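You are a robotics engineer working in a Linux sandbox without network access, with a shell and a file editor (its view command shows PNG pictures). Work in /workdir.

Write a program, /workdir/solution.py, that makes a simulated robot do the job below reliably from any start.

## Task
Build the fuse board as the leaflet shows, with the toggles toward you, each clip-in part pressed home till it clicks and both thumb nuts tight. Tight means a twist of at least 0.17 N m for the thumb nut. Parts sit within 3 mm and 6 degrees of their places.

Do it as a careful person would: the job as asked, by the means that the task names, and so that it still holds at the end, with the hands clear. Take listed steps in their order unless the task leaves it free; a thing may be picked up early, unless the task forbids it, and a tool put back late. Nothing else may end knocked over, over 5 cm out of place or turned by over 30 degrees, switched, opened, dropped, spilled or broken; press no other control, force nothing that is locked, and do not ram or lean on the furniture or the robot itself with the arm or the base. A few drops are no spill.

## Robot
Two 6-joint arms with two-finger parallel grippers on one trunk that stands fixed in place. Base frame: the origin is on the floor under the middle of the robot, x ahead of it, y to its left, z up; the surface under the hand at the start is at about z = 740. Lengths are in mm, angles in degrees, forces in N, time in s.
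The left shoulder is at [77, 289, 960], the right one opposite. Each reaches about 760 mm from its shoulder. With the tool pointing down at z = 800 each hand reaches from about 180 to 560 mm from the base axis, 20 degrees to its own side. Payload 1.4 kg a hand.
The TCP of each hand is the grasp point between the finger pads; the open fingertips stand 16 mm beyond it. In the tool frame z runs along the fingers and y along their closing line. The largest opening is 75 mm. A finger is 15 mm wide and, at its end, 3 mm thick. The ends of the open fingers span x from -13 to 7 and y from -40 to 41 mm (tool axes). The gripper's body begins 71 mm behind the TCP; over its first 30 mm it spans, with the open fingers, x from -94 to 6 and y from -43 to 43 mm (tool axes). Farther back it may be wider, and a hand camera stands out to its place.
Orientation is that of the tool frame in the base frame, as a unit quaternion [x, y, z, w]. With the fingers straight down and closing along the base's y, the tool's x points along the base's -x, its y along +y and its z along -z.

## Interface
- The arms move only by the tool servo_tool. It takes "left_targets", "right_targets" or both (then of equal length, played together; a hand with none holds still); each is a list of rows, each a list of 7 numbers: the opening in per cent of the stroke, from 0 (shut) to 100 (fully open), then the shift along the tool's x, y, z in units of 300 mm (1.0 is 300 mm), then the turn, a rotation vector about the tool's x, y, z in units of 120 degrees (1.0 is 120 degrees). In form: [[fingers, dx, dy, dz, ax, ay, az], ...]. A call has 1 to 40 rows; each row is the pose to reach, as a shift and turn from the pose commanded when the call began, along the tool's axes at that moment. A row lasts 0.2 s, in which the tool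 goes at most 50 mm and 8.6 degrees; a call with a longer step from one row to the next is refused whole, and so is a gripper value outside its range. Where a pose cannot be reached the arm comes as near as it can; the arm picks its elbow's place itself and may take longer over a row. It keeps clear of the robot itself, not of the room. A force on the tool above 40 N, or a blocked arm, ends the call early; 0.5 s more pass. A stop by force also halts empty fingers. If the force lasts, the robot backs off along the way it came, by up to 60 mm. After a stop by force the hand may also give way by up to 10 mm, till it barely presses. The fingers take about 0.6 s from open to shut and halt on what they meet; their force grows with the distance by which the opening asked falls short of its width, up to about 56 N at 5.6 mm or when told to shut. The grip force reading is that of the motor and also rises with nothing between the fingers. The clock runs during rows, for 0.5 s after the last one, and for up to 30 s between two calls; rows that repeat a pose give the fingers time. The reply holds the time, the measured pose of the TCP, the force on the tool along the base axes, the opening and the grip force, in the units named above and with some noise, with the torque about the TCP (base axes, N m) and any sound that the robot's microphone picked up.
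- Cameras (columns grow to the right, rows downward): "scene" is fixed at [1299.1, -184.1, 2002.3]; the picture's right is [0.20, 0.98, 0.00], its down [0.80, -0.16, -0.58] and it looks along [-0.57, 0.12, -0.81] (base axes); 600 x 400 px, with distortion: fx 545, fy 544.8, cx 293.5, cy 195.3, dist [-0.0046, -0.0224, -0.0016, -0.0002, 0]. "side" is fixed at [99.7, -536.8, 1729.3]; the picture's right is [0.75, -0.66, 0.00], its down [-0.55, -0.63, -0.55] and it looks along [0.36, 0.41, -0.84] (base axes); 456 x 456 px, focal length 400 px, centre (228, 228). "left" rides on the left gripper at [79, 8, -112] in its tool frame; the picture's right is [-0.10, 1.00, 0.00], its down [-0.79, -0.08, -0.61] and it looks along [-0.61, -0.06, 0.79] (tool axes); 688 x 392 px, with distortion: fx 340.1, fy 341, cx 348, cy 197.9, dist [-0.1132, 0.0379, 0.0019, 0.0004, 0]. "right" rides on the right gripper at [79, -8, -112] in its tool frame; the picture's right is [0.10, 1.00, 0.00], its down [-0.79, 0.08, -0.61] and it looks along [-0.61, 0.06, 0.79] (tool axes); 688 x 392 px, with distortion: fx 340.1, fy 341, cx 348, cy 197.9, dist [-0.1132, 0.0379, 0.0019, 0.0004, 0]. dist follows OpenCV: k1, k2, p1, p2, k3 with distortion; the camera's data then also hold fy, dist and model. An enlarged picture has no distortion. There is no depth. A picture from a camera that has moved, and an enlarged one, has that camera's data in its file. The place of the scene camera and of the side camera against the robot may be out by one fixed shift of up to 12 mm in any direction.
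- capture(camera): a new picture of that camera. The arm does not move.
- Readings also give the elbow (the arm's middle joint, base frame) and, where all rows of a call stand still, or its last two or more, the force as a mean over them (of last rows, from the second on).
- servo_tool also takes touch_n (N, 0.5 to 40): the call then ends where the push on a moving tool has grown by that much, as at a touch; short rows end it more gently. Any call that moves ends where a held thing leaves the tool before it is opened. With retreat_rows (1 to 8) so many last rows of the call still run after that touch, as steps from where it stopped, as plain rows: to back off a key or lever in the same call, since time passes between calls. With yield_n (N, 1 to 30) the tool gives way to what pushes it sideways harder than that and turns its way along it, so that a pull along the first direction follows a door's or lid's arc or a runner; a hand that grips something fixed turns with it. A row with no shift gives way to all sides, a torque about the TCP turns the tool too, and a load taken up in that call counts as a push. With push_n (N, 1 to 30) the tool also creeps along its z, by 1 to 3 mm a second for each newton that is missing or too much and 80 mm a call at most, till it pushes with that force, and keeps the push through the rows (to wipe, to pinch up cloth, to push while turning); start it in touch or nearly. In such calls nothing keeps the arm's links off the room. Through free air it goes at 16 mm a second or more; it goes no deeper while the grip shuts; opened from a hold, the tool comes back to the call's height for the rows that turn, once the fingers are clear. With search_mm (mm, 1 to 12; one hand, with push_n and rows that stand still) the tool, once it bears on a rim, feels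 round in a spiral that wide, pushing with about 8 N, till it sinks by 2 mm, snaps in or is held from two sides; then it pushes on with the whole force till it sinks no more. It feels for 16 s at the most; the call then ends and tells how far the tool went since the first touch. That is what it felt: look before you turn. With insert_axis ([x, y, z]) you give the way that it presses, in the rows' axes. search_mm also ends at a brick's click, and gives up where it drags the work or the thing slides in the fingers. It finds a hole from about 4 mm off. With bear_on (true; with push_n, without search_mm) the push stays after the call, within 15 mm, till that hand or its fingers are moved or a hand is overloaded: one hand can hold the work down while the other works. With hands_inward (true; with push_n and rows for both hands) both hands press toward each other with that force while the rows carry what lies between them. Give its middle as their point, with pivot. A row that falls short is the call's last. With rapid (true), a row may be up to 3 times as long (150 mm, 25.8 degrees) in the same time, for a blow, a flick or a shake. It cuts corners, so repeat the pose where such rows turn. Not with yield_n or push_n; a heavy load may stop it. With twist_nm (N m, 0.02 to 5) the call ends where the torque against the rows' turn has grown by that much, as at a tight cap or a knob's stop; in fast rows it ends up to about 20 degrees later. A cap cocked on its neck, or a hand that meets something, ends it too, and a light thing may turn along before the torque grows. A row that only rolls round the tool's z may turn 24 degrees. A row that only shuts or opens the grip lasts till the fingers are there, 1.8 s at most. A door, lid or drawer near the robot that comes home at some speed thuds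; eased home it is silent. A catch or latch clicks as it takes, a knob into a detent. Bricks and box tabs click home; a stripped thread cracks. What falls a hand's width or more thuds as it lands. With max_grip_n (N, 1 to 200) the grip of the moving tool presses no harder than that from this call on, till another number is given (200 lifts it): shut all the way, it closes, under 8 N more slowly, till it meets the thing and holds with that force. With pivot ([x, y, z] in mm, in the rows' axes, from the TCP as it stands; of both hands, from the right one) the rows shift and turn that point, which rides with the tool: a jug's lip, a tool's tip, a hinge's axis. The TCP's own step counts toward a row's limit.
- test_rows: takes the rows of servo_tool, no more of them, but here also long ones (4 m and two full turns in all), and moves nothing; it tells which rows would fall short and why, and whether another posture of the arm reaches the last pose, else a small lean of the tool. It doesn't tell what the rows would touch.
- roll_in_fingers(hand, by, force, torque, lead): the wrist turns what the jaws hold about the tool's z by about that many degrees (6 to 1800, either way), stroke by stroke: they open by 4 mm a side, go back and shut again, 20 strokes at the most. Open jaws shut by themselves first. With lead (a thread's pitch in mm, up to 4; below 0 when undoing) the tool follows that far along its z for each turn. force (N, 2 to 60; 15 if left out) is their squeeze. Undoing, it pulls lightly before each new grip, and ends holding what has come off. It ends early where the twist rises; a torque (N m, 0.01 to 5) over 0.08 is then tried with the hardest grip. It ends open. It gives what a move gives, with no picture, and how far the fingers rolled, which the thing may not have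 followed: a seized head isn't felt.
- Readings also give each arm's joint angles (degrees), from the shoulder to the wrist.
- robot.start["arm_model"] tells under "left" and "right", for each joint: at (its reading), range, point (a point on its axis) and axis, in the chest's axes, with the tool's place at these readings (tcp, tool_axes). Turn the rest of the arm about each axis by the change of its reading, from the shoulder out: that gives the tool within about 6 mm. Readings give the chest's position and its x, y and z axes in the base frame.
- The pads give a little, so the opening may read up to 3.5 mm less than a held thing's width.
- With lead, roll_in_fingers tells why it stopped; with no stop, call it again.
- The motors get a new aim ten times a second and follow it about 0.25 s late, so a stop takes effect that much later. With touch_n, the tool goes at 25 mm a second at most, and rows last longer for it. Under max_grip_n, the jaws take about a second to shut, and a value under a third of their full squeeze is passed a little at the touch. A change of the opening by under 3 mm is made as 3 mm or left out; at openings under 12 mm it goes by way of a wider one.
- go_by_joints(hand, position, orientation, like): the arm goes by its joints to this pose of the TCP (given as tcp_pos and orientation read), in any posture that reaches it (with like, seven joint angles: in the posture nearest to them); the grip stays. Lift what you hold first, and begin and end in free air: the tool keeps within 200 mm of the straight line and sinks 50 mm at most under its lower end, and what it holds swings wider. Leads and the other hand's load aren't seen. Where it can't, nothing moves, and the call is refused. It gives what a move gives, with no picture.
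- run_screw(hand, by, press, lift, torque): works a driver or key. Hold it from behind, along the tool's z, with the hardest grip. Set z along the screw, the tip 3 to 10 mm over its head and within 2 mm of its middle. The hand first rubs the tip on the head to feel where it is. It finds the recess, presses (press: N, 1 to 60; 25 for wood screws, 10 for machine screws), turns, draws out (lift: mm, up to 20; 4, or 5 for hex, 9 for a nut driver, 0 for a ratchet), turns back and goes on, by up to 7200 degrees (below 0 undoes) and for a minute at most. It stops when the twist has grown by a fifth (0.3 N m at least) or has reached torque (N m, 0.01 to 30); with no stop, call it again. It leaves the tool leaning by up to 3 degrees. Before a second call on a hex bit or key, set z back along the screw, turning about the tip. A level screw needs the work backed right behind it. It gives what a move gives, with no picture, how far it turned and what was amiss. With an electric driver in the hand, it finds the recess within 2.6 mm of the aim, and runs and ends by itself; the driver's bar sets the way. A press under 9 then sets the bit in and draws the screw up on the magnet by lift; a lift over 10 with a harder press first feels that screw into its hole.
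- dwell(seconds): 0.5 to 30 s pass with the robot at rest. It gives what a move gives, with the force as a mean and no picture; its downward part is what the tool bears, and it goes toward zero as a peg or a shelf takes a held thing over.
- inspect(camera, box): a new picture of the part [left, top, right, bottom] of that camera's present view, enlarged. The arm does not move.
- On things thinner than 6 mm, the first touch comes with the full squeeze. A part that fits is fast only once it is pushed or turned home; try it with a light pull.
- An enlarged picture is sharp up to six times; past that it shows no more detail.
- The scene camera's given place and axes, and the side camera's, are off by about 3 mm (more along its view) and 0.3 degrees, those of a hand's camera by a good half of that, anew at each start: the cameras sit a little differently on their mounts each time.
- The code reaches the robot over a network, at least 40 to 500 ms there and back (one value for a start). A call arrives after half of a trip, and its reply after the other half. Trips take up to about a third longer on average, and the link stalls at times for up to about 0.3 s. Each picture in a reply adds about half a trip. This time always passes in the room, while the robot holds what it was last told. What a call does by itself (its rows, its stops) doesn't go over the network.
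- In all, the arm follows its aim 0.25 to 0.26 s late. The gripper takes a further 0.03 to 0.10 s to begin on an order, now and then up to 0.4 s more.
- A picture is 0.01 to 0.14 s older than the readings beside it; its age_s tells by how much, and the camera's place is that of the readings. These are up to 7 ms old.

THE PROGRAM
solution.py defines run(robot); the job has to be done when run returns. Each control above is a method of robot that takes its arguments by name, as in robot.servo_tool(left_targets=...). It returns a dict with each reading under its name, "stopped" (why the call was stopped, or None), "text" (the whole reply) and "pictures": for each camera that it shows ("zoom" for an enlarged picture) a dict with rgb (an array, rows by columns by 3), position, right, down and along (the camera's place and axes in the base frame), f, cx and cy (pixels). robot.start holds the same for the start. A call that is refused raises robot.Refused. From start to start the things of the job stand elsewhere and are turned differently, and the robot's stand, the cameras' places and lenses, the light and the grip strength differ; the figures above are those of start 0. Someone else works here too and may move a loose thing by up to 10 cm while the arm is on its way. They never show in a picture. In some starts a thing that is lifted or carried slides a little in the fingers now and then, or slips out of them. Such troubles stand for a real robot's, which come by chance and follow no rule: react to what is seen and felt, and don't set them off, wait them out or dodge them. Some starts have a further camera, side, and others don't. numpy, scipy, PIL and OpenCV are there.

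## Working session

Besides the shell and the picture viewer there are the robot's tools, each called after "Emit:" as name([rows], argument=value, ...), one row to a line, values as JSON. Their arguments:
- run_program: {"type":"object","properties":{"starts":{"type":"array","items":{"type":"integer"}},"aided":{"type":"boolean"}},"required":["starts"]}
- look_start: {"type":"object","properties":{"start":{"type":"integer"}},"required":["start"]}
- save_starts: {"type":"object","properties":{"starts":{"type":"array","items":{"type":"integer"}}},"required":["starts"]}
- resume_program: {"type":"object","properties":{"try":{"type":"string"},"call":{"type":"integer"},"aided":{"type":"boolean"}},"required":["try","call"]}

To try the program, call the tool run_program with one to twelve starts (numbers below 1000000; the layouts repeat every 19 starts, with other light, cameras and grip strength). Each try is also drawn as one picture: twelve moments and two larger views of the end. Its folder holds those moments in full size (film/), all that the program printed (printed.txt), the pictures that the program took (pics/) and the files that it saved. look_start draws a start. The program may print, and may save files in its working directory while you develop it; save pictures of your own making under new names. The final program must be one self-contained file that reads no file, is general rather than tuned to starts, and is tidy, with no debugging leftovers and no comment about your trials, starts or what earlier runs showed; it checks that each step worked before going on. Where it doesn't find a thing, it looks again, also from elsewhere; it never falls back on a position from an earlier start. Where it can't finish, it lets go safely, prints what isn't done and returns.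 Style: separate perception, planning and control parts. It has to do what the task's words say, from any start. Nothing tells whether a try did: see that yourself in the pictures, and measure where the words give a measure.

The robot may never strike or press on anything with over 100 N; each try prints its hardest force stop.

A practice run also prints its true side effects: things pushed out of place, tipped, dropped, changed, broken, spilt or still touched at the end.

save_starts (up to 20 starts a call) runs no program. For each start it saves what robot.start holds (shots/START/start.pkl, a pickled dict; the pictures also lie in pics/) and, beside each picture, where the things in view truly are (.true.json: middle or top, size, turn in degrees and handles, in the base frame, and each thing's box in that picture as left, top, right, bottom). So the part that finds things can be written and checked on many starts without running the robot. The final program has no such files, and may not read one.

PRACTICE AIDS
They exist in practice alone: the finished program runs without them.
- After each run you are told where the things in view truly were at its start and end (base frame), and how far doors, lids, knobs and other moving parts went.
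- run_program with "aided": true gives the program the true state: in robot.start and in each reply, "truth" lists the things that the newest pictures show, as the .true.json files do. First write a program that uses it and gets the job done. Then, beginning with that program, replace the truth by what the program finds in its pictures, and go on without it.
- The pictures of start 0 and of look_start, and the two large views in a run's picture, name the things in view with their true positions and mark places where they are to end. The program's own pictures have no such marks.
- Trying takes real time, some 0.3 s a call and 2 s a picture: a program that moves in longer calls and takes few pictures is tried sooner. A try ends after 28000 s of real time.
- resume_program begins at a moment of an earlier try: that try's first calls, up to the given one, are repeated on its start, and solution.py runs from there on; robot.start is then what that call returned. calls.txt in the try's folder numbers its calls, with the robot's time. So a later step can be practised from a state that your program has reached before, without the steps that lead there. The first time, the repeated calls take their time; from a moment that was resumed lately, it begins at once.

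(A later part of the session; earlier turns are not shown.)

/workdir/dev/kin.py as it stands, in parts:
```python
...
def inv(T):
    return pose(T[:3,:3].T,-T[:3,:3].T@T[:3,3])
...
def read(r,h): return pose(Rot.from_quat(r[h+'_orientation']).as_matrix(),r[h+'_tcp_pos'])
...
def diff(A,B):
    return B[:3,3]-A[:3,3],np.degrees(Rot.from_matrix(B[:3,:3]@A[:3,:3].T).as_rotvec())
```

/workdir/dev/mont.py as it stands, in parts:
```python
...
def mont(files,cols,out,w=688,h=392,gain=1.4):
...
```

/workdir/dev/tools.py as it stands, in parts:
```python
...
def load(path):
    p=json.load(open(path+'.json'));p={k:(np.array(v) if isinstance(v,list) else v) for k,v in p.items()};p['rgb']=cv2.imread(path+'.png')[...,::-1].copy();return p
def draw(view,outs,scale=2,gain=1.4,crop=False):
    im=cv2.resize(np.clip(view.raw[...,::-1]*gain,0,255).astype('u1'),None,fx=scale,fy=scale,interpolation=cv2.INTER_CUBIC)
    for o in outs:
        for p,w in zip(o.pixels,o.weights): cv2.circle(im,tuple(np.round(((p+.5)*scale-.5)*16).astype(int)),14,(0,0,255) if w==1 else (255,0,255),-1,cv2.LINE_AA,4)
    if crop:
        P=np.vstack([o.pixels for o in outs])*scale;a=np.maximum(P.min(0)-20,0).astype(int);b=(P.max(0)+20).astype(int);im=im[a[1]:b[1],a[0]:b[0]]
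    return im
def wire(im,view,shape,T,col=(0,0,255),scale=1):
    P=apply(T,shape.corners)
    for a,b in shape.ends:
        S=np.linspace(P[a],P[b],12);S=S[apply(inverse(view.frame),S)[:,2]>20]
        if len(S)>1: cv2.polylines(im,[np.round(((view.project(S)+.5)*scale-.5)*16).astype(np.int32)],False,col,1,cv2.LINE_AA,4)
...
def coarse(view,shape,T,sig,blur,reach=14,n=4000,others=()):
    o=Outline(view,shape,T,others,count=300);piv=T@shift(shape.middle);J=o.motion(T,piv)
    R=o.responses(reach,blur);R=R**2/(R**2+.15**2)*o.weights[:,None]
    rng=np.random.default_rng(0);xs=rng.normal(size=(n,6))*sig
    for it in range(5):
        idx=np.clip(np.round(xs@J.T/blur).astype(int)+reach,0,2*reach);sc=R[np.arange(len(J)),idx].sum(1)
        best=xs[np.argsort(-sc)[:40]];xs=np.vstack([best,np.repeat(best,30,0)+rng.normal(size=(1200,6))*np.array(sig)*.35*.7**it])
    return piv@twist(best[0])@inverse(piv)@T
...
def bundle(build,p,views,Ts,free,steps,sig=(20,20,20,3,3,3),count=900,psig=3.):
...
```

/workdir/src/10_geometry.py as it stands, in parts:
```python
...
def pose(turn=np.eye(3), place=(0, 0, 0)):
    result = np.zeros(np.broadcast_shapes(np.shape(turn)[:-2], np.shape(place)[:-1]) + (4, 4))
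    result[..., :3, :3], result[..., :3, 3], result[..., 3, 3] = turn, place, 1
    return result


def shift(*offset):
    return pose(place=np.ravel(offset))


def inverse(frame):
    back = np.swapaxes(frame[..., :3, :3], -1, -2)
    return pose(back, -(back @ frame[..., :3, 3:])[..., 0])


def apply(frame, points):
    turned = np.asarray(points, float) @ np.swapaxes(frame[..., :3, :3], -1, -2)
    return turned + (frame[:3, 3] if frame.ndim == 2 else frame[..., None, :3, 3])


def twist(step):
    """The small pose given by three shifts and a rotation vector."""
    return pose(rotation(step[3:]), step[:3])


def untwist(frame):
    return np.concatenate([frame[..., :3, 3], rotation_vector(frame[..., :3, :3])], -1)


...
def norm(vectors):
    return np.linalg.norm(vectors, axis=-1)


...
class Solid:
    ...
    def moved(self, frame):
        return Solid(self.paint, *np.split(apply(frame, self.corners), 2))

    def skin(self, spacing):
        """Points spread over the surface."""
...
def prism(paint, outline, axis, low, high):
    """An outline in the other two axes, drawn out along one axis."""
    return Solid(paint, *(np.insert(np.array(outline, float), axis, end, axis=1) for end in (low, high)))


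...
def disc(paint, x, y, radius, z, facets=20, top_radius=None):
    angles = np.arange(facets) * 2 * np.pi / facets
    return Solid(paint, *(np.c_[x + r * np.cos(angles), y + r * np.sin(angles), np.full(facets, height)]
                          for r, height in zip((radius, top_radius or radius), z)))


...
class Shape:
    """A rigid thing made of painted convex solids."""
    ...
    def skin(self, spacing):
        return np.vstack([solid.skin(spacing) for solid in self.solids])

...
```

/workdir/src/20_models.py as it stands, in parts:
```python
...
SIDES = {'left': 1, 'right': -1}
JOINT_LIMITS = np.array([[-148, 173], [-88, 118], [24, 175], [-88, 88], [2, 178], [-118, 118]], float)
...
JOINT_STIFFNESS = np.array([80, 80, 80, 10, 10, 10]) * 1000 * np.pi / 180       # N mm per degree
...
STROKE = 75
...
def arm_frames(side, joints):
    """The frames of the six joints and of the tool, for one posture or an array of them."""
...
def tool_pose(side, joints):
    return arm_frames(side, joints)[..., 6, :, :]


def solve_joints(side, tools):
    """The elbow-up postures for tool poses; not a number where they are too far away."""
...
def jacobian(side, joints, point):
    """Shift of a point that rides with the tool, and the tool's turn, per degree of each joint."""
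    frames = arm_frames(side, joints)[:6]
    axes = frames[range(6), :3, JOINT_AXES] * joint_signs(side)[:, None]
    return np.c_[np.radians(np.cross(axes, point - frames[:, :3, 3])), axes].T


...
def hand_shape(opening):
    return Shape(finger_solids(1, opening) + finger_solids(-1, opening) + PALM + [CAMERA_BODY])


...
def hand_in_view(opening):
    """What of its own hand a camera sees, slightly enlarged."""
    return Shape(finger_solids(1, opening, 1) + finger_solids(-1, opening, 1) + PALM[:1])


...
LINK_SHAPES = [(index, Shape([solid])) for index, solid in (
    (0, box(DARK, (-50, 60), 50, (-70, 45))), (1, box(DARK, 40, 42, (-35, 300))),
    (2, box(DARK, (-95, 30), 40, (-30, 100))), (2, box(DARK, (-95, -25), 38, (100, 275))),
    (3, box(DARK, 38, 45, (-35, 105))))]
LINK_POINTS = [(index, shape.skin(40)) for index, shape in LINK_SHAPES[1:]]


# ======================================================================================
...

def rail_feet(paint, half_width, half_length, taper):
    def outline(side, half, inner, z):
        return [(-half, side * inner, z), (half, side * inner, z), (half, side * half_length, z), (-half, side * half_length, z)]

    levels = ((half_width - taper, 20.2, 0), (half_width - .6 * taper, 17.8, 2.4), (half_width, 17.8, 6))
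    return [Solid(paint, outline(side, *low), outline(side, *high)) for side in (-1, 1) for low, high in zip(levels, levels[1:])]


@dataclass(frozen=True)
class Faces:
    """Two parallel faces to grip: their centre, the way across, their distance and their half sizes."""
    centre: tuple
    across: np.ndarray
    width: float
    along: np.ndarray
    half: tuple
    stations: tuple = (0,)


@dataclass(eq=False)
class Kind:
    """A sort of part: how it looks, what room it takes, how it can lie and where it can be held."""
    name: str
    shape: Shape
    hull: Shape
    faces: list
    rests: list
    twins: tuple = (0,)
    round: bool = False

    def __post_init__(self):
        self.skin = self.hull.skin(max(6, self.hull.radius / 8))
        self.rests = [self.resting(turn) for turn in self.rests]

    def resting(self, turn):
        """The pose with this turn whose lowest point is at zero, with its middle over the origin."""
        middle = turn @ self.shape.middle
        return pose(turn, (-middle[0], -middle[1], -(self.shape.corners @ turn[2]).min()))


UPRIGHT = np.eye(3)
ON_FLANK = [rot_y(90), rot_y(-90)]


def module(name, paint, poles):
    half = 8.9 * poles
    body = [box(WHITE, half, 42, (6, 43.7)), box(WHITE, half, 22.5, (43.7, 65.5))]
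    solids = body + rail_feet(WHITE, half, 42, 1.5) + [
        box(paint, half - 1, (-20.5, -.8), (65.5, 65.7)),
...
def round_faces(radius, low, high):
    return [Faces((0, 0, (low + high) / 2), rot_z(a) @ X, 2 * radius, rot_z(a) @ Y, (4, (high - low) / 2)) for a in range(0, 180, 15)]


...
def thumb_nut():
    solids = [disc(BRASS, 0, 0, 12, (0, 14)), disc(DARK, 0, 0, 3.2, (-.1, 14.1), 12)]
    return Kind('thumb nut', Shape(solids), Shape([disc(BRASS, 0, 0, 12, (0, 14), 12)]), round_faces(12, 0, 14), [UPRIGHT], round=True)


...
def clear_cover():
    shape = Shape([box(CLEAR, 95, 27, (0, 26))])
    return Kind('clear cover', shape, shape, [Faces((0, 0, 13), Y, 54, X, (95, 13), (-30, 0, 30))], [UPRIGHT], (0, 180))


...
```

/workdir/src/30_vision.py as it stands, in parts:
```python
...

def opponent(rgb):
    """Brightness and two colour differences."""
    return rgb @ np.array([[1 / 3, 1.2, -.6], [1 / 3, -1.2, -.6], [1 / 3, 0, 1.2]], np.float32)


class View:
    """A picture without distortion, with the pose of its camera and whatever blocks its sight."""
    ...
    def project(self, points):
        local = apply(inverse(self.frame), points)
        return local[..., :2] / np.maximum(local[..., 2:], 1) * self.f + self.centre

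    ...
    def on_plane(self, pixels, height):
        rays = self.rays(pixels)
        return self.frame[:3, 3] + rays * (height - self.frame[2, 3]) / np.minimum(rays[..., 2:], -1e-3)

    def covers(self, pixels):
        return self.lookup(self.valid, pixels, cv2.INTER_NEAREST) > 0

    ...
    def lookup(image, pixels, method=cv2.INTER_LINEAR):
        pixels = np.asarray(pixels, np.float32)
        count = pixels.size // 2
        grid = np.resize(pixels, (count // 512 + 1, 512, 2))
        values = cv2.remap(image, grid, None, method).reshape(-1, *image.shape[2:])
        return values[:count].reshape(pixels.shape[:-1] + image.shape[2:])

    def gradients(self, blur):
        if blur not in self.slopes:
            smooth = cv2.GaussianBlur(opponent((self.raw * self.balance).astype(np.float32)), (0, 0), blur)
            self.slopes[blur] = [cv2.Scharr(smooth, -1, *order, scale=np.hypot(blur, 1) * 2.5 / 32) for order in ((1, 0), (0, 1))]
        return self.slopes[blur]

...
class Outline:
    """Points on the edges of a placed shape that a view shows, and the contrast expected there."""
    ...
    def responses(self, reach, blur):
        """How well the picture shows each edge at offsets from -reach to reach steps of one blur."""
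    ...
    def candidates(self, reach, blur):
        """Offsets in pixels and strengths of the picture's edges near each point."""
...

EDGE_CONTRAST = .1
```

View /workdir/dev/a.png

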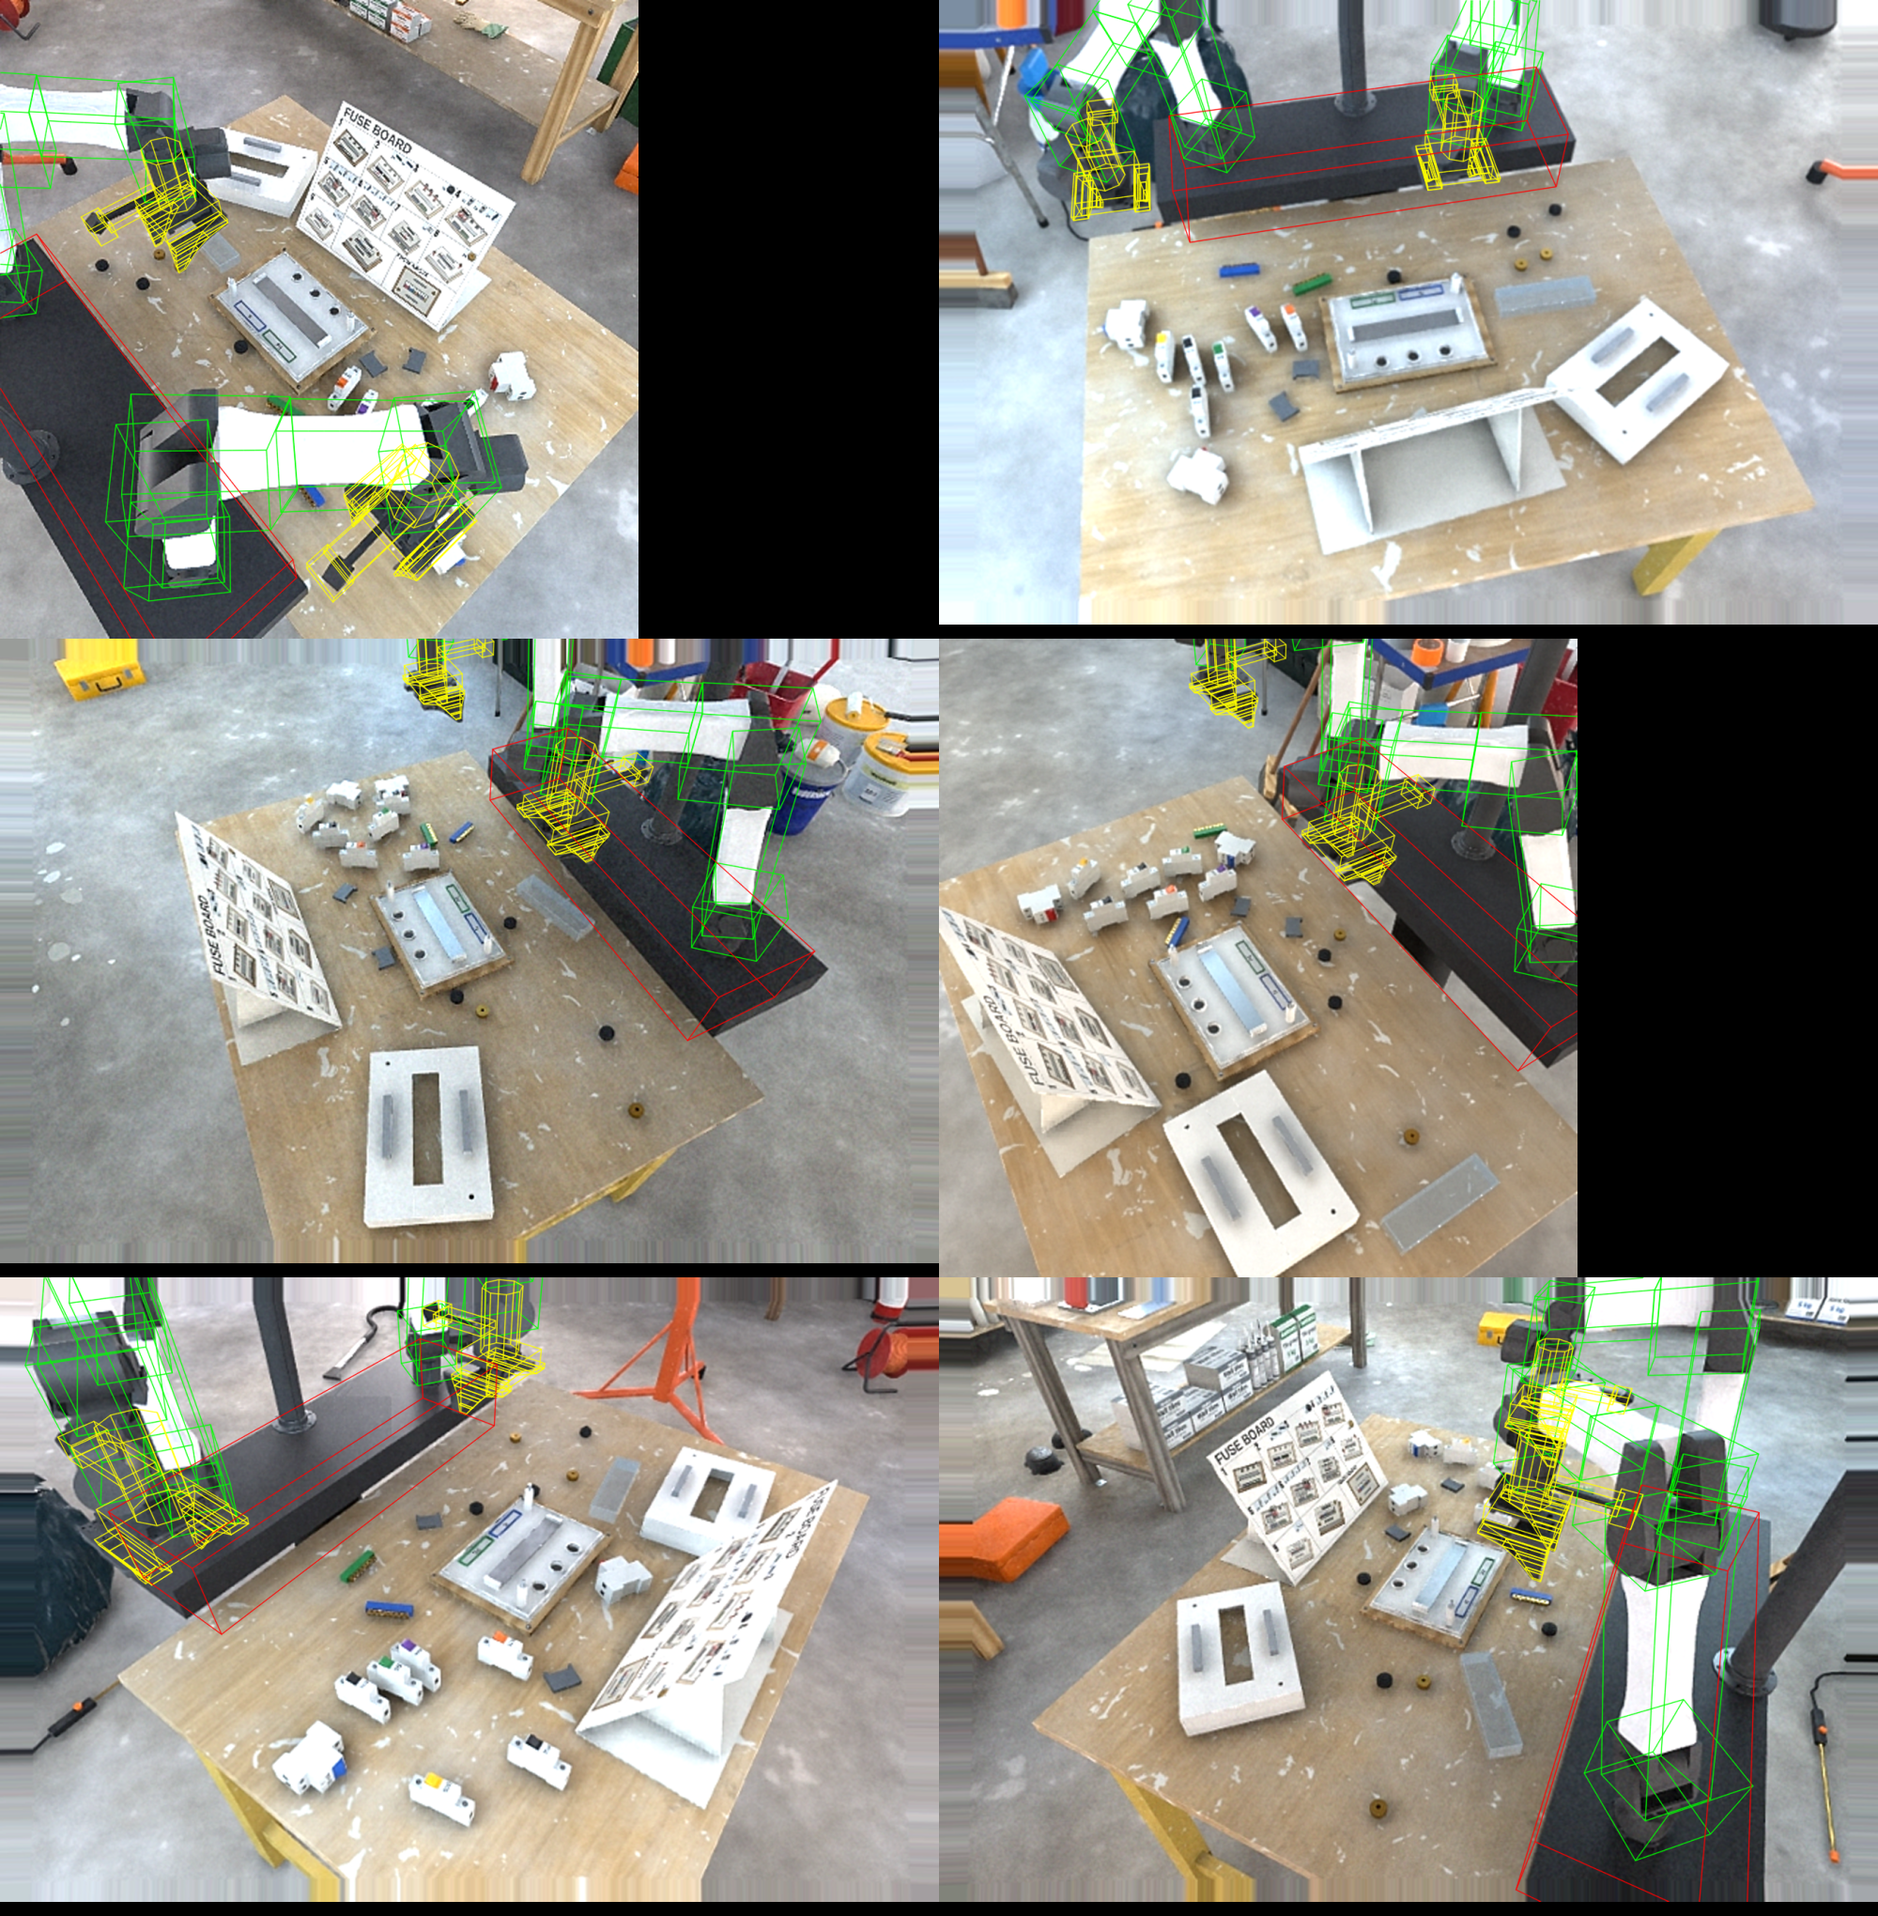

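```bash
cd /workdir && cat > dev/fitfix.py <<'E'
exec(open('/workdir/dev/tools.py').read())
from scipy.optimize import least_squares
V=[]
for s in range(19):
    st=pickle.load(open(f'/workdir/shots/{s}/start.pkl','rb'))
    V+=[View(st['pictures'][c]) for c in ('scene','side') if c in st['pictures']]
G=[np.sqrt(sum(norm(g)**2 for g in v.gradients(1))) for v in V]
def line(a,b):
    P=np.linspace(a,b,60);t=0
    for v,g in zip(V,G):
        px=v.project(P);t+=np.mean(np.minimum(v.lookup(g,px),.5)*v.covers(px))
    return t/len(V)
r=sorted(((line((x,-380,z),(x,380,z)),x,z) for x in range(110,200,5) for z in range(730,920,5)),reverse=True);print([(round(a,2),b,c) for a,b,c in r[:25]])
r=sorted(((line((0,y,z),(140,y,z))+line((0,-y,z),(140,-y,z)),y,z) for y in range(360,470,5) for z in range(780,920,5)),reverse=True);print([(round(a,2),b,c) for a,b,c in r[:12]])
# leaflet
v=View(load('/workdir/runs/002_start0/pics/001_zoom'));k=v.raw.shape[0]/392
px=np.array([(93,17),(377,185),(272,395),(18,228)])*k
def corners(p):
    x,y,yaw,w,h,a=p;return apply(pose(rot_z(yaw),(x,y,742))@pose(rot_x(-a)),[(-w,0,h),(w,0,h),(w,0,0),(-w,0,0)])
o=least_squares(lambda p:(v.project(corners(p))-px).ravel(),[720,0,-90,200,300,25]);print(o.x,o.fun)
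v=View(load('/workdir/start0/pics/000_scene'));k=1/(.952*1000/1300*2)
px=np.array([(1337-952,561),(1587-952,491)])/.952/(1000/1300)/2
print(apply(inverse(pose(rot_z(o.x[2]),(*o.x[:2],740))),v.on_plane(px,742)))
E
python3 dev/fitfix.py
cat > dev/fitnut.py <<'E'
exec(open('/workdir/dev/tools.py').read())
A='/workdir/runs/004_start0/pics/'
def nut(p): return Shape([disc(BRASS,0,0,p['r'],(0,p['h']),32),disc(DARK,0,0,p['rh'],(p['h'],p['h']+.05),16)])
def cov(p): return Shape([box(CLEAR,p['x'],p['y'],(0,p['h']))])
v=View(load(A+'027_zoom'));w=View(load(A+'036_zoom'));u=View(load(A+'032_zoom'))
print(v.raw.shape)
P=[v.on_plane(np.array(p),754) for p in ((173,336),(529,226))];print(P,[w.on_plane(np.array(p),754) for p in ((88,88),(164,254))])
p=dict(r=12,h=14,rh=3.2);Vs=[v,v];Ts=[shift(*q[:2],740) for q in P]
Ts=[coarse(v,nut(p),T,[1,1,.1,.1,.1,.1],3) for T in Ts]
for st in ([(3,12)]*3,[(2,8)]*3): p,Ts=bundle(nut,p,Vs,Ts,list(p),st,psig=2,sig=(3,3,.01,.01,.01,.01))
ims=[draw(v,[Outline(v,nut(p),T) for T in Ts],1)]
from scipy.optimize import least_squares
top=np.array([(51,566),(633,520),(610,672),(92,708)])-[0,392];bot=np.array([(73,537),(606,496)])-[0,392]
def C(p):
    x,y,yaw,a,b,h=p;return apply(pose(rot_z(yaw),(x,y,740)),[(a,-b,h),(-a,-b,h),(-a,b,h),(a,b,h),(a,-b,0),(-a,-b,0)])
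o=least_squares(lambda p:(u.project(C(p))-np.vstack([top,bot])).ravel(),[470,300,-90,95,27,26]);print(o.x,o.fun)
im=draw(u,[],1);wire(im,u,cov(dict(x=o.x[3],y=o.x[4],h=o.x[5])),pose(rot_z(o.x[2]),(*o.x[:2],740)));ims.append(im)
mont(ims,2,'dev/a.png',688,392,1)
E
python3 dev/fitnut.py
```

```text
[(np.float32(0.22), 170, 805), (np.float32(0.21), 170, 800), (np.float32(0.21), 165, 800), (np.float32(0.21), 160, 795), (np.float32(0.2), 160, 790), (np.float32(0.2), 165, 795), (np.float32(0.2), 170, 810), (np.float32(0.2), 165, 805), (np.float32(0.19), 170, 795), (np.float32(0.19), 155, 790), (np.float32(0.19), 155, 785), (np.float32(0.19), 160, 800), (np.float32(0.19), 165, 810), (np.float32(0.18), 175, 810), (np.float32(0.18), 170, 815), (np.float32(0.18), 160, 785), (np.float32(0.18), 175, 805), (np.float32(0.18), 150, 785), (np.float32(0.18), 150, 780), (np.float32(0.18), 165, 790), (np.float32(0.18), 180, 815), (np.float32(0.18), 175, 815), (np.float32(0.18), 180, 810), (np.float32(0.17), 180, 820), (np.float32(0.17), 155, 780)]
[(np.float32(0.3), 450, 850), (np.float32(0.3), 445, 850), (np.float32(0.29), 450, 845), (np.float32(0.29), 450, 855), (np.float32(0.29), 435, 860), (np.float32(0.28), 445, 855), (np.float32(0.28), 455, 860), (np.float32(0.28), 455, 850), (np.float32(0.28), 430, 865), (np.float32(0.28), 435, 865), (np.float32(0.28), 440, 855), (np.float32(0.28), 445, 845)]
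[685.7  -34.37 -83.23 210.9  300.29  25.86] [-5.37  3.77  7.7  -0.94 -8.02 -1.28  5.03 -1.63]
[[ 213.86  162.64    2.  ]
 [-212.32  180.24    2.  ]]
(389, 688, 3)
[array([383.88, 260.94, 754.  ]), array([366.8 , 319.02, 754.  ])] [array([367.29, 316.47, 754.  ]), array([383.68, 257.6 , 754.  ])]
score 0.82 r=12.32(0.05) h=11.82(0.15) rh=3.26(0.08)
score 0.77 r=12.24(0.04) h=12.03(0.10) rh=3.29(0.05)
[468.31 281.45 -90.79  92.54  25.8   28.73] [-1.71  0.51  0.36  1.63 -1.63 -0.63  2.26 -0.34 -0.33 -0.34  1.18 -1.06]
```

View /workdir/dev/a.png

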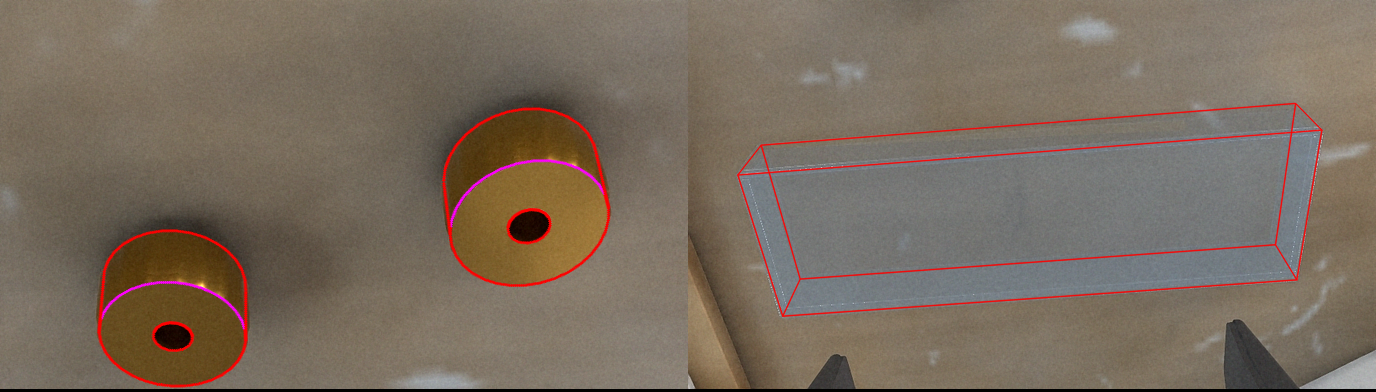

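```bash
cd /workdir && python3 - <<'E'
s=open('src/20_models.py').read()
s=s.replace("(3, box(DARK, 38, 45, (-35, 105))))]","(3, box(DARK, 38, 45, (-35, 45))), (3, box(DARK, (-100, 38), 34, (42, 106))))]")
s=s.replace("LINK_POINTS = [(index, shape.skin(40)) for index, shape in LINK_SHAPES[1:]]\n","""LINK_POINTS = [(index, shape.skin(40)) for index, shape in LINK_SHAPES[1:]]
TRUNK = Shape([box(DARK, (-200, 172), 455, (700, 890)), box(DARK, (-100, 60), 50, (890, 1700))])
""")
s=s.replace("""    solids = [disc(BRASS, 0, 0, 12, (0, 14)), disc(DARK, 0, 0, 3.2, (-.1, 14.1), 12)]
    return Kind('thumb nut', Shape(solids), Shape([disc(BRASS, 0, 0, 12, (0, 14), 12)]), round_faces(12, 0, 14), [UPRIGHT], round=True)""",
"""    solids = [disc(BRASS, 0, 0, 12.1, (0, 12)), disc(DARK, 0, 0, 3.25, (-.1, 12.1), 12)]
    return Kind('thumb nut', Shape(solids), Shape([disc(BRASS, 0, 0, 12, (0, 12), 12)]), round_faces(12, 0, 12), [UPRIGHT], round=True)""")
s=s.replace("""box(CLEAR, 95, 27, (0, 26))""","box(CLEAR, 92.5, 25.7, (0, 28.5))").replace("Faces((0, 0, 13), Y, 54, X, (95, 13), (-30, 0, 30))","Faces((0, 0, 14), Y, 51.4, X, (92, 14), (-30, 0, 30))")
s=s.replace('''def rail_feet(''','''def leaflet_shape():
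    """The leaflet on its stand; the origin is the middle of its lower edge."""
    sheet = box(WHITE, 210, (0, 4), (0, 299)).moved(pose(rot_x(-25)))
    return Shape([sheet, box(GREY, 210, (0, 172), (0, 3))])


LEAFLET = leaflet_shape()
LEAFLET_HULL = Shape([prism(WHITE, [(-6, 0), (122, 278), (135, 278), (178, 0)], 0, -216, 216)])


def rail_feet(''')
open('src/20_models.py','w').write(s)

s=open('src/30_vision.py').read()
s=s.replace('''

EDGE_CONTRAST = .1
''','''

@dataclass
class Fit:
    """A fitted pose, the share of its edges that the picture shows, and how firmly they hold it."""
    frame: np.ndarray
    score: float
    information: np.ndarray
    points: int


def search_step(outline, motion, spread, blur):
    """The twist, within a spread, that best lays an outline on the picture's edges."""
    reach = 14
    response = outline.responses(reach, blur) ** 2
    response = response / (response + (1.5 * EDGE_CONTRAST) ** 2) * outline.weights[:, None]
    random = np.random.default_rng(0)
    steps = random.normal(size=(3000, 6)) * spread
    for shrink in .35 * .7 ** np.arange(5):
        columns = np.clip(np.round(steps @ motion.T / blur).astype(int) + reach, 0, 2 * reach)
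        best = steps[np.argsort(-response[np.arange(len(motion)), columns].sum(1))[:30]]
        steps = np.vstack([best, np.repeat(best, 25, 0) + random.normal(size=(750, 6)) * spread * shrink])
    return best[0]


def fit_pose(view, shape, frame, spread, others=(), pivot=None, count=400, backdrop=WOOD):
    """Lay a shape on a picture. The spread is the doubt about each shift and turn in the pivot's axes."""
    pivot = shift(apply(frame, shape.middle)) if pivot is None else pivot
    spread, step = np.array(spread, float), np.zeros(6)

    def traced():
        placed = pivot @ twist(step) @ inverse(pivot) @ frame
        outline = Outline(view, shape, placed, others, count, backdrop)
        return outline, outline.motion(placed, pivot @ shift(step[:3]))

    for doubt in (spread, .3 * spread, .1 * spread):
        outline, motion = traced()
        pixels = np.sqrt(np.mean((motion * doubt) ** 2) * 6) if len(motion) > 12 else 0
        if pixels < 2.5:
            break
        step += search_step(outline, motion, doubt, int(np.clip(pixels / 4.5 + 1, 2, 8)))
    for blur, reach in ((2, 4), (1, 5), (1, 3)):
        if len(motion) <= 12:
            return Fit(frame, 0, np.zeros((6, 6)), 0)
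        offsets, strengths = outline.candidates(reach, blur)
        change = np.zeros(6)
        for width in np.geomspace(reach * blur / 2.5, blur * .8, 8):
            misses = offsets - (motion @ change)[:, None]
            votes = strengths * np.exp(-.5 * (misses / width) ** 2)
            support = votes.sum(1)
            weights = outline.weights * support / (support + .15) * .3 / width ** 2
            information = (motion.T * weights) @ motion
            pull = motion.T @ (weights * (votes * misses).sum(1) / (support + 1e-9)) - (step + change) / spread ** 2
            change += np.linalg.solve(information + np.diag(spread ** -2), pull)
        step += change
        score, points = np.average(support, weights=outline.weights), len(motion)
        if reach > 3:
            outline, motion = traced()
    return Fit(pivot @ twist(step) @ inverse(pivot) @ frame, score, information, points)
''')
s=s.replace('''def opponent(rgb):''','''EDGE_CONTRAST = .1


def opponent(rgb):''')
open('src/30_vision.py','w').write(s)
E
cat > src/40_calibration.py <<'E'


# ======================================================================================
# Perception: where the arms and their cameras truly are
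# ======================================================================================

GEAR_PLAY = np.array([.18, .06, .02, .02, .15, .07])


class Calibration:
    """Joint offsets, gear play and camera mounts of both arms, and the board's pose, from views of the board."""

    ARM_SPREAD = np.r_[1.2, 1.2, 1.2, 2.5, 1.5, 3, [.06] * 6, 1.3, 1.3, 1.3, .15, .15, .15]
    SPREAD = np.r_[ARM_SPREAD, ARM_SPREAD, 8, 8, 1, .1, .1, .5]
    SIGHTING_SPREAD = np.array([.45, .45, .55, .14, .14, .08])

    def __init__(self, board, mounts):
        self.first_board, self.mounts = board, mounts
        self.values = np.zeros(len(self.SPREAD))
        self.sightings = []

    def part(self, side, values=None):
        """Joint offsets, gear play and camera mount of one arm."""
        values = (self.values if values is None else values)[(0 if side > 0 else 18):]
        return values[:6], GEAR_PLAY + values[6:12], self.mounts[side] @ twist(values[12:18])

    @property
    def board(self):
        return self.first_board @ twist(self.values[-6:])

    def add(self, side, motors, slack, camera, fit):
        doubt = np.diag(self.SIGHTING_SPREAD ** 2) + 4 * np.linalg.inv(fit.information + 1e-4 * np.eye(6))
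        self.sightings.append((side, motors, slack, inverse(camera) @ fit.frame, np.linalg.inv(np.linalg.cholesky(doubt))))
        for _ in range(3):
            misses = self.misses(self.values)
            weights = np.repeat(1 / (1 + np.sum(misses ** 2, 1) / 30), 6) if len(self.sightings) > 6 else 1
            slopes = np.array([(self.misses(self.values + nudge) - misses).ravel() for nudge in np.diag(self.SPREAD * .01)]) * 100
            pull = (slopes * weights) @ misses.ravel() + self.values / self.SPREAD
            self.values -= np.linalg.solve((slopes * weights) @ slopes.T + np.eye(len(pull)), pull) * self.SPREAD

    def misses(self, values):
        board, result = inverse(self.first_board @ twist(values[-6:])), []
        for side in {sighting[0] for sighting in self.sightings}:
            _, motors, slack, seen, scale = map(np.array, zip(*(s for s in self.sightings if s[0] == side)))
            offsets, play, mount = self.part(side, values)
            miss = untwist(board @ tool_pose(side, motors + offsets - play * slack) @ mount @ seen)
            result.append((scale @ miss[..., None])[..., 0])
        return np.vstack(result)
E
cat > src/70_control.py <<'E'


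# ======================================================================================
# Control: one arm
# ======================================================================================

ROW_TIME = .2
FAST, STEADY, SLOW = 200, 90, 25        # mm per second


class Trouble(Exception):
    """A step did not go as planned."""


class Friction:
    """How far each joint's aim must lead for it to move: a band whose middle and half width are learnt."""

    def __init__(self):
        self.band = np.array([[0, .3], [-.2, 1.45], [-.2, 1.05], [0, 1.2], [0, 1], [0, .78]])
        self.doubt = np.tile(np.eye(2) * .04, (6, 1, 1))

    def lead(self, ways):
        return self.band[:, 0] + ways * self.band[:, 1]

    def drift(self, middle, width=0):
        self.doubt[:, 0, 0] += np.square(middle)
        self.doubt[:, 1, 1] += np.square(width)

    def learn(self, joint, way, lead, noise):
        row = np.array([1, way])
        gain = self.doubt[joint] @ row / (row @ self.doubt[joint] @ row + noise ** 2)
        self.band[joint] += gain * np.clip(lead - row @ self.band[joint], -1.5, 1.5)
        self.doubt[joint] -= np.outer(gain, row @ self.doubt[joint])


def reading_of(reply, name):
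    return pose(Rotation.from_quat(reply[f'{name}_orientation']).as_matrix(), reply[f'{name}_tcp_pos'])


class Arm:
    """An arm with soft, sticky joints. 'Joints' are true angles, 'motors' their readings, 'aim' their command."""

    def __init__(self, robot, name, calibration):
        self.robot, self.name, self.side, self.calibration = robot, name, SIDES[name], calibration
        self.friction = Friction()
        self.motors, self.slack = None, np.zeros(6)
        self.read(robot.start)
        self.aim, self.aim_known = self.motors.copy(), False
        self.opening, self.squeeze = STROKE, 200
        self.held = None

    def read(self, reply):
        motors = np.array(reply[f'{self.name}_joint angles'], float)[[0, 1, 3, 4, 5, 6]]
        place = tool_pose(self.side, motors)[:3, 3]
        slopes = jacobian(self.side, motors, place)[:3]
        motors += slopes.T @ np.linalg.solve(slopes @ slopes.T + 9 * np.eye(3), reply[f'{self.name}_tcp_pos'] - place)
        if self.motors is not None:
            self.slack = np.clip(self.slack + (motors - self.motors) / np.maximum(GEAR_PLAY, .1), -1, 1)
        self.motors, self.reply, self.width = motors, reply, reply[f'{self.name}_width']

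    @property
    def joints(self):
        offsets, play, _ = self.calibration.part(self.side)
        return self.motors + offsets - play * self.slack

    @property
    def tool(self):
        return tool_pose(self.side, self.joints)

    @property
    def limits(self):
        return JOINT_LIMITS + self.calibration.part(self.side)[0][:, None]

    def body(self):
        """The placed shapes that make up the arm."""
        frames = arm_frames(self.side, self.joints)
        return [(shape, frames[index]) for index, shape in LINK_SHAPES] + [(hand_shape(round(self.width)), frames[6])]

    def posture(self, tool):
        joints = solve_joints(self.side, tool)
        if not np.all(joint_margins(joints, self.limits) > 0):
            raise Trouble(f'the {self.name} hand cannot reach a pose')
        return joints

    def look(self, box=None):
        """A picture from the hand's camera, with that camera's true pose and the tool's pose at that moment."""
        reply = self.robot.inspect(camera=self.name, box=box) if box else self.robot.capture(camera=self.name)
        view = View(reply['pictures']['zoom' if box else self.name])
        view.tool = self.tool
        view.frame = view.tool @ self.calibration.part(self.side)[2] @ view.turn_from(self.robot.start['pictures'][self.name], box)
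        view.blockers = [(hand_in_view(round(self.width + (2 if self.held else 0))), view.tool)]
        return view

    def anchor(self):
        """Make the command known again by naming a pose outright; only in free air."""
        tool = tool_pose(self.side, self.motors)
        try:
            self.read(self.robot.go_by_joints(hand=self.name, position=tool[:3, 3].tolist(),
                                              orientation=Rotation.from_matrix(tool[:3, :3]).as_quat().tolist(),
                                              like=np.insert(self.motors, 2, 0).tolist()))
        except self.robot.Refused:
            return
        self.aim, self.aim_known = solve_joints(self.side, tool), True

    def send(self, aims, openings=None, **options):
        """Play a list of aims as rows. Returns all that the robot said."""
        openings = np.broadcast_to(self.opening if openings is None else openings, len(aims))
        rows, last = [], self.aim
        for aim, opening in zip(np.clip(aims, *(JOINT_LIMITS + [-6, 0] * (np.arange(6) == 2)[:, None] + [.3, -.3]).T), openings):
            step = untwist(inverse(tool_pose(self.side, last)) @ tool_pose(self.side, aim))
            count = int(max(norm(step[:3]) / 46, norm(step[3:]) / 8)) + 1
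            rows += [(between, opening) for between in np.linspace(last, aim, count + 1)[1:]]
            last = aim
        said = ''
        while rows:
            tools = inverse(tool_pose(self.side, self.aim)) @ tool_pose(self.side, [aim for aim, _ in rows[:40]])
            steps = untwist(tools)
            count = np.argmax(np.r_[norm(steps[:, 3:]) > 115, True] | np.r_[norm(steps[:, :3]) > 290, True])
            batch, rows = rows[:count], rows[count:]
            targets = np.c_[[opening / STROKE * 100 for _, opening in batch], steps[:count, :3] / 300, steps[:count, 3:] / 120]
            self.read(self.robot.servo_tool(**{f'{self.name}_targets': targets.tolist()}, **options))
            self.aim, self.opening = batch[-1]
            said += self.reply['text']
            if self.reply['stopped']:
                self.aim, self.aim_known = self.motors.copy(), False
                raise Trouble(self.reply['stopped'])
        return said

    def aims_along(self, path, speed):
        """Aims that carry the joints through some postures, and the way that each joint goes last."""
        path = np.vstack([self.joints, *path])
        dense = np.vstack([path[:1]] + [np.linspace(a, b, int(np.abs(b - a).max() / 3) + 2)[1:] for a, b in zip(path, path[1:])])
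        tools = tool_pose(self.side, dense)
        steps = untwist(inverse(tools[:-1]) @ tools[1:])
        lengths = np.r_[0, np.cumsum(np.max([norm(steps[:, :3]), 5.5 * norm(steps[:, 3:]), 5 * np.abs(np.diff(dense, axis=0)).max(1)], 0))]
        count = int(lengths[-1] / speed / ROW_TIME) + 1
        pace = np.r_[.6, np.ones(count), (.6, .3, .12) if speed > SLOW else ()]
        marks = np.cumsum(pace) / pace.sum() * lengths[-1]
        goals = np.transpose([np.interp(marks, lengths, column) for column in dense.T])
        offsets, play, _ = self.calibration.part(self.side)
        aims, ways, farthest, run = [], np.zeros(6), path[0].copy(), np.zeros(6)
        for goal in goals:
            moves = ((goal - farthest) * ways > 0) | (np.abs(goal - farthest) > .1)
            turned = np.where(moves, np.sign(goal - farthest), ways)
            run = np.where(turned == ways, run, 0) + np.abs(goal - farthest) * moves
            ways, farthest = turned, np.where(moves, goal, farthest)
            lead = self.friction.lead(ways) + play * ways - offsets
            if not aims:
                aims.append(np.where(ways != 0, path[0] + lead, self.aim))
            aims.append(np.where(ways != 0, farthest + lead, self.aim))
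        return aims + aims[-1:], ways * (run > .5)

    def follow(self, path, speed=FAST, opening=None, free=True):
        """Go through some postures; in free air, learn from where the joints come to rest."""
        before = self.motors
        aims, ways = self.aims_along(path, speed)
        said = self.send(aims, opening)
        travel = min(np.abs(self.motors - before).max(), 40)
        self.friction.drift(.04 + .004 * travel, .02 + .002 * travel)
        self.slack = np.where(ways != 0, ways, self.slack)
        for joint in np.nonzero(ways * free)[0]:
            self.friction.learn(joint, ways[joint], self.aim[joint] - self.motors[joint], .06 if speed <= SLOW else .15)
        return said

    def line(self, tool, start=None):
        """Postures along the straight way to a tool pose."""
        start = self.tool if start is None else start
        step = untwist(inverse(start) @ tool)
        count = int(max(norm(step[:3]) / 20, norm(step[3:]) / 8)) + 1
        return [self.posture(start @ twist(step * share)) for share in np.arange(1, count + 1) / count]

    def move(self, tool, speed=STEADY, **options):
        return self.follow(self.line(tool), speed, **options)

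    def settle(self, tool, run_up, tolerance=.6, tries=4, point=(0, 0, 0)):
        """Come to rest at a pose exactly. Joints at rest jump when they start, so each try takes a run-up."""
        goal = self.posture(tool)
        back = np.nan_to_num(solve_joints(self.side, shift(run_up) @ tool) - goal)
        back = np.where(back < 0, -1, 1) * np.maximum(np.abs(back), .8)
        for _ in range(tries):
            miss = untwist(shift(-np.array(point)) @ inverse(tool) @ self.tool @ shift(point))
            if norm(miss[:3]) < tolerance and norm(miss[3:]) < tolerance:
                break
            self.follow([goal + back], STEADY, free=False)
            self.follow([goal], SLOW)

    def grip(self, opening, squeeze=None):
        """Move the fingers alone."""
        options = {} if squeeze in (None, self.squeeze) else {'max_grip_n': squeeze}
        self.squeeze = squeeze or self.squeeze
        return self.send([self.aim] * 4, opening, **options)

    def lean(self, force, point):
        """The change of aim that makes the tool push with a force at a point."""
        return jacobian(self.side, self.joints, point)[:3].T @ force / JOINT_STIFFNESS * 180 / np.pi
E
python3 - <<'E'
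exec(open('/workdir/dev/tools.py').read())
L=pickle.load(open('/workdir/runs/004_start0/log.pkl','rb'))
prev=None
for e in L:
    if e[0]=='pic' and e[1] in SIDES:
        p=list(e[3].values())[0];v=View(p);import kin
        print(list(e[3]),untwist(inverse(kin.read(e[2],e[1]))@v.frame),p['f'],p['cx'],p['cy'],p['rgb'].shape)
E
```

```text
['left'] [  79.03    8.43 -111.94  -28.48  -31.15   91.62] 340.1 348.0 197.9 (392, 688, 3)
['zoom'] [  79.03    8.43 -111.94  -28.49  -31.17   91.62] 758.1 344.2 441.7 (389, 688, 3)
['left'] [  78.96    8.09 -111.65  -28.52  -31.34   91.65] 340.1 348.0 197.9 (392, 688, 3)
['zoom'] [  78.96    8.09 -111.65  -28.52  -31.35   91.64] 758.1 344.2 441.7 (389, 688, 3)
['zoom'] [  79.9     8.31 -111.83  -28.46  -31.36   91.56] 1542.2 344.1 688.3 (389, 688, 3)
['zoom'] [  78.94    8.31 -111.6   -28.49  -31.32   91.61] 1258.6 344.2 603.2 (389, 688, 3)
['zoom'] [  78.9     8.35 -111.58  -28.37  -31.26   91.58] 758.1 344.2 441.7 (389, 688, 3)
['zoom'] [  79.61    8.4  -112.02  -28.36  -31.37   91.64] 758.1 344.2 441.7 (389, 688, 3)
['left'] [  80.03    8.11 -111.94  -28.57  -31.24   91.68] 340.1 348.0 197.9 (392, 688, 3)
['zoom'] [  79.19   -7.83 -111.88  -30.48  -27.66   81.06] 758.1 344.2 441.7 (389, 688, 3)
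['zoom'] [  79.06   -7.72 -112.22  -30.6   -27.57   81.02] 758.1 344.2 441.7 (389, 688, 3)
['zoom'] [  79.11   -8.07 -111.93  -30.54  -27.55   80.93] 758.1 344.2 441.7 (389, 688, 3)
['zoom'] [  79.36   -7.8  -112.34  -30.62  -27.52   81.03] 758.1 344.2 441.7 (389, 688, 3)
['zoom'] [  79.4    -8.08 -112.11  -30.55  -27.66   81.01] 758.1 344.2 441.7 (389, 688, 3)
['zoom'] [  79.47   -8.44 -112.13  -30.55  -27.65   81.  ] 758.1 344.2 441.7 (389, 688, 3)
['zoom'] [  78.55   -8.41 -111.74  -30.75  -27.67   80.95] 758.1 344.2 441.7 (389, 688, 3)
['right'] [  79.32   -7.77 -112.32  -30.53  -27.56   81.09] 340.1 348.0 197.9 (392, 688, 3)
['zoom'] [  79.32   -7.77 -112.32  -30.54  -27.57   81.09] 758.1 344.2 441.7 (389, 688, 3)
```

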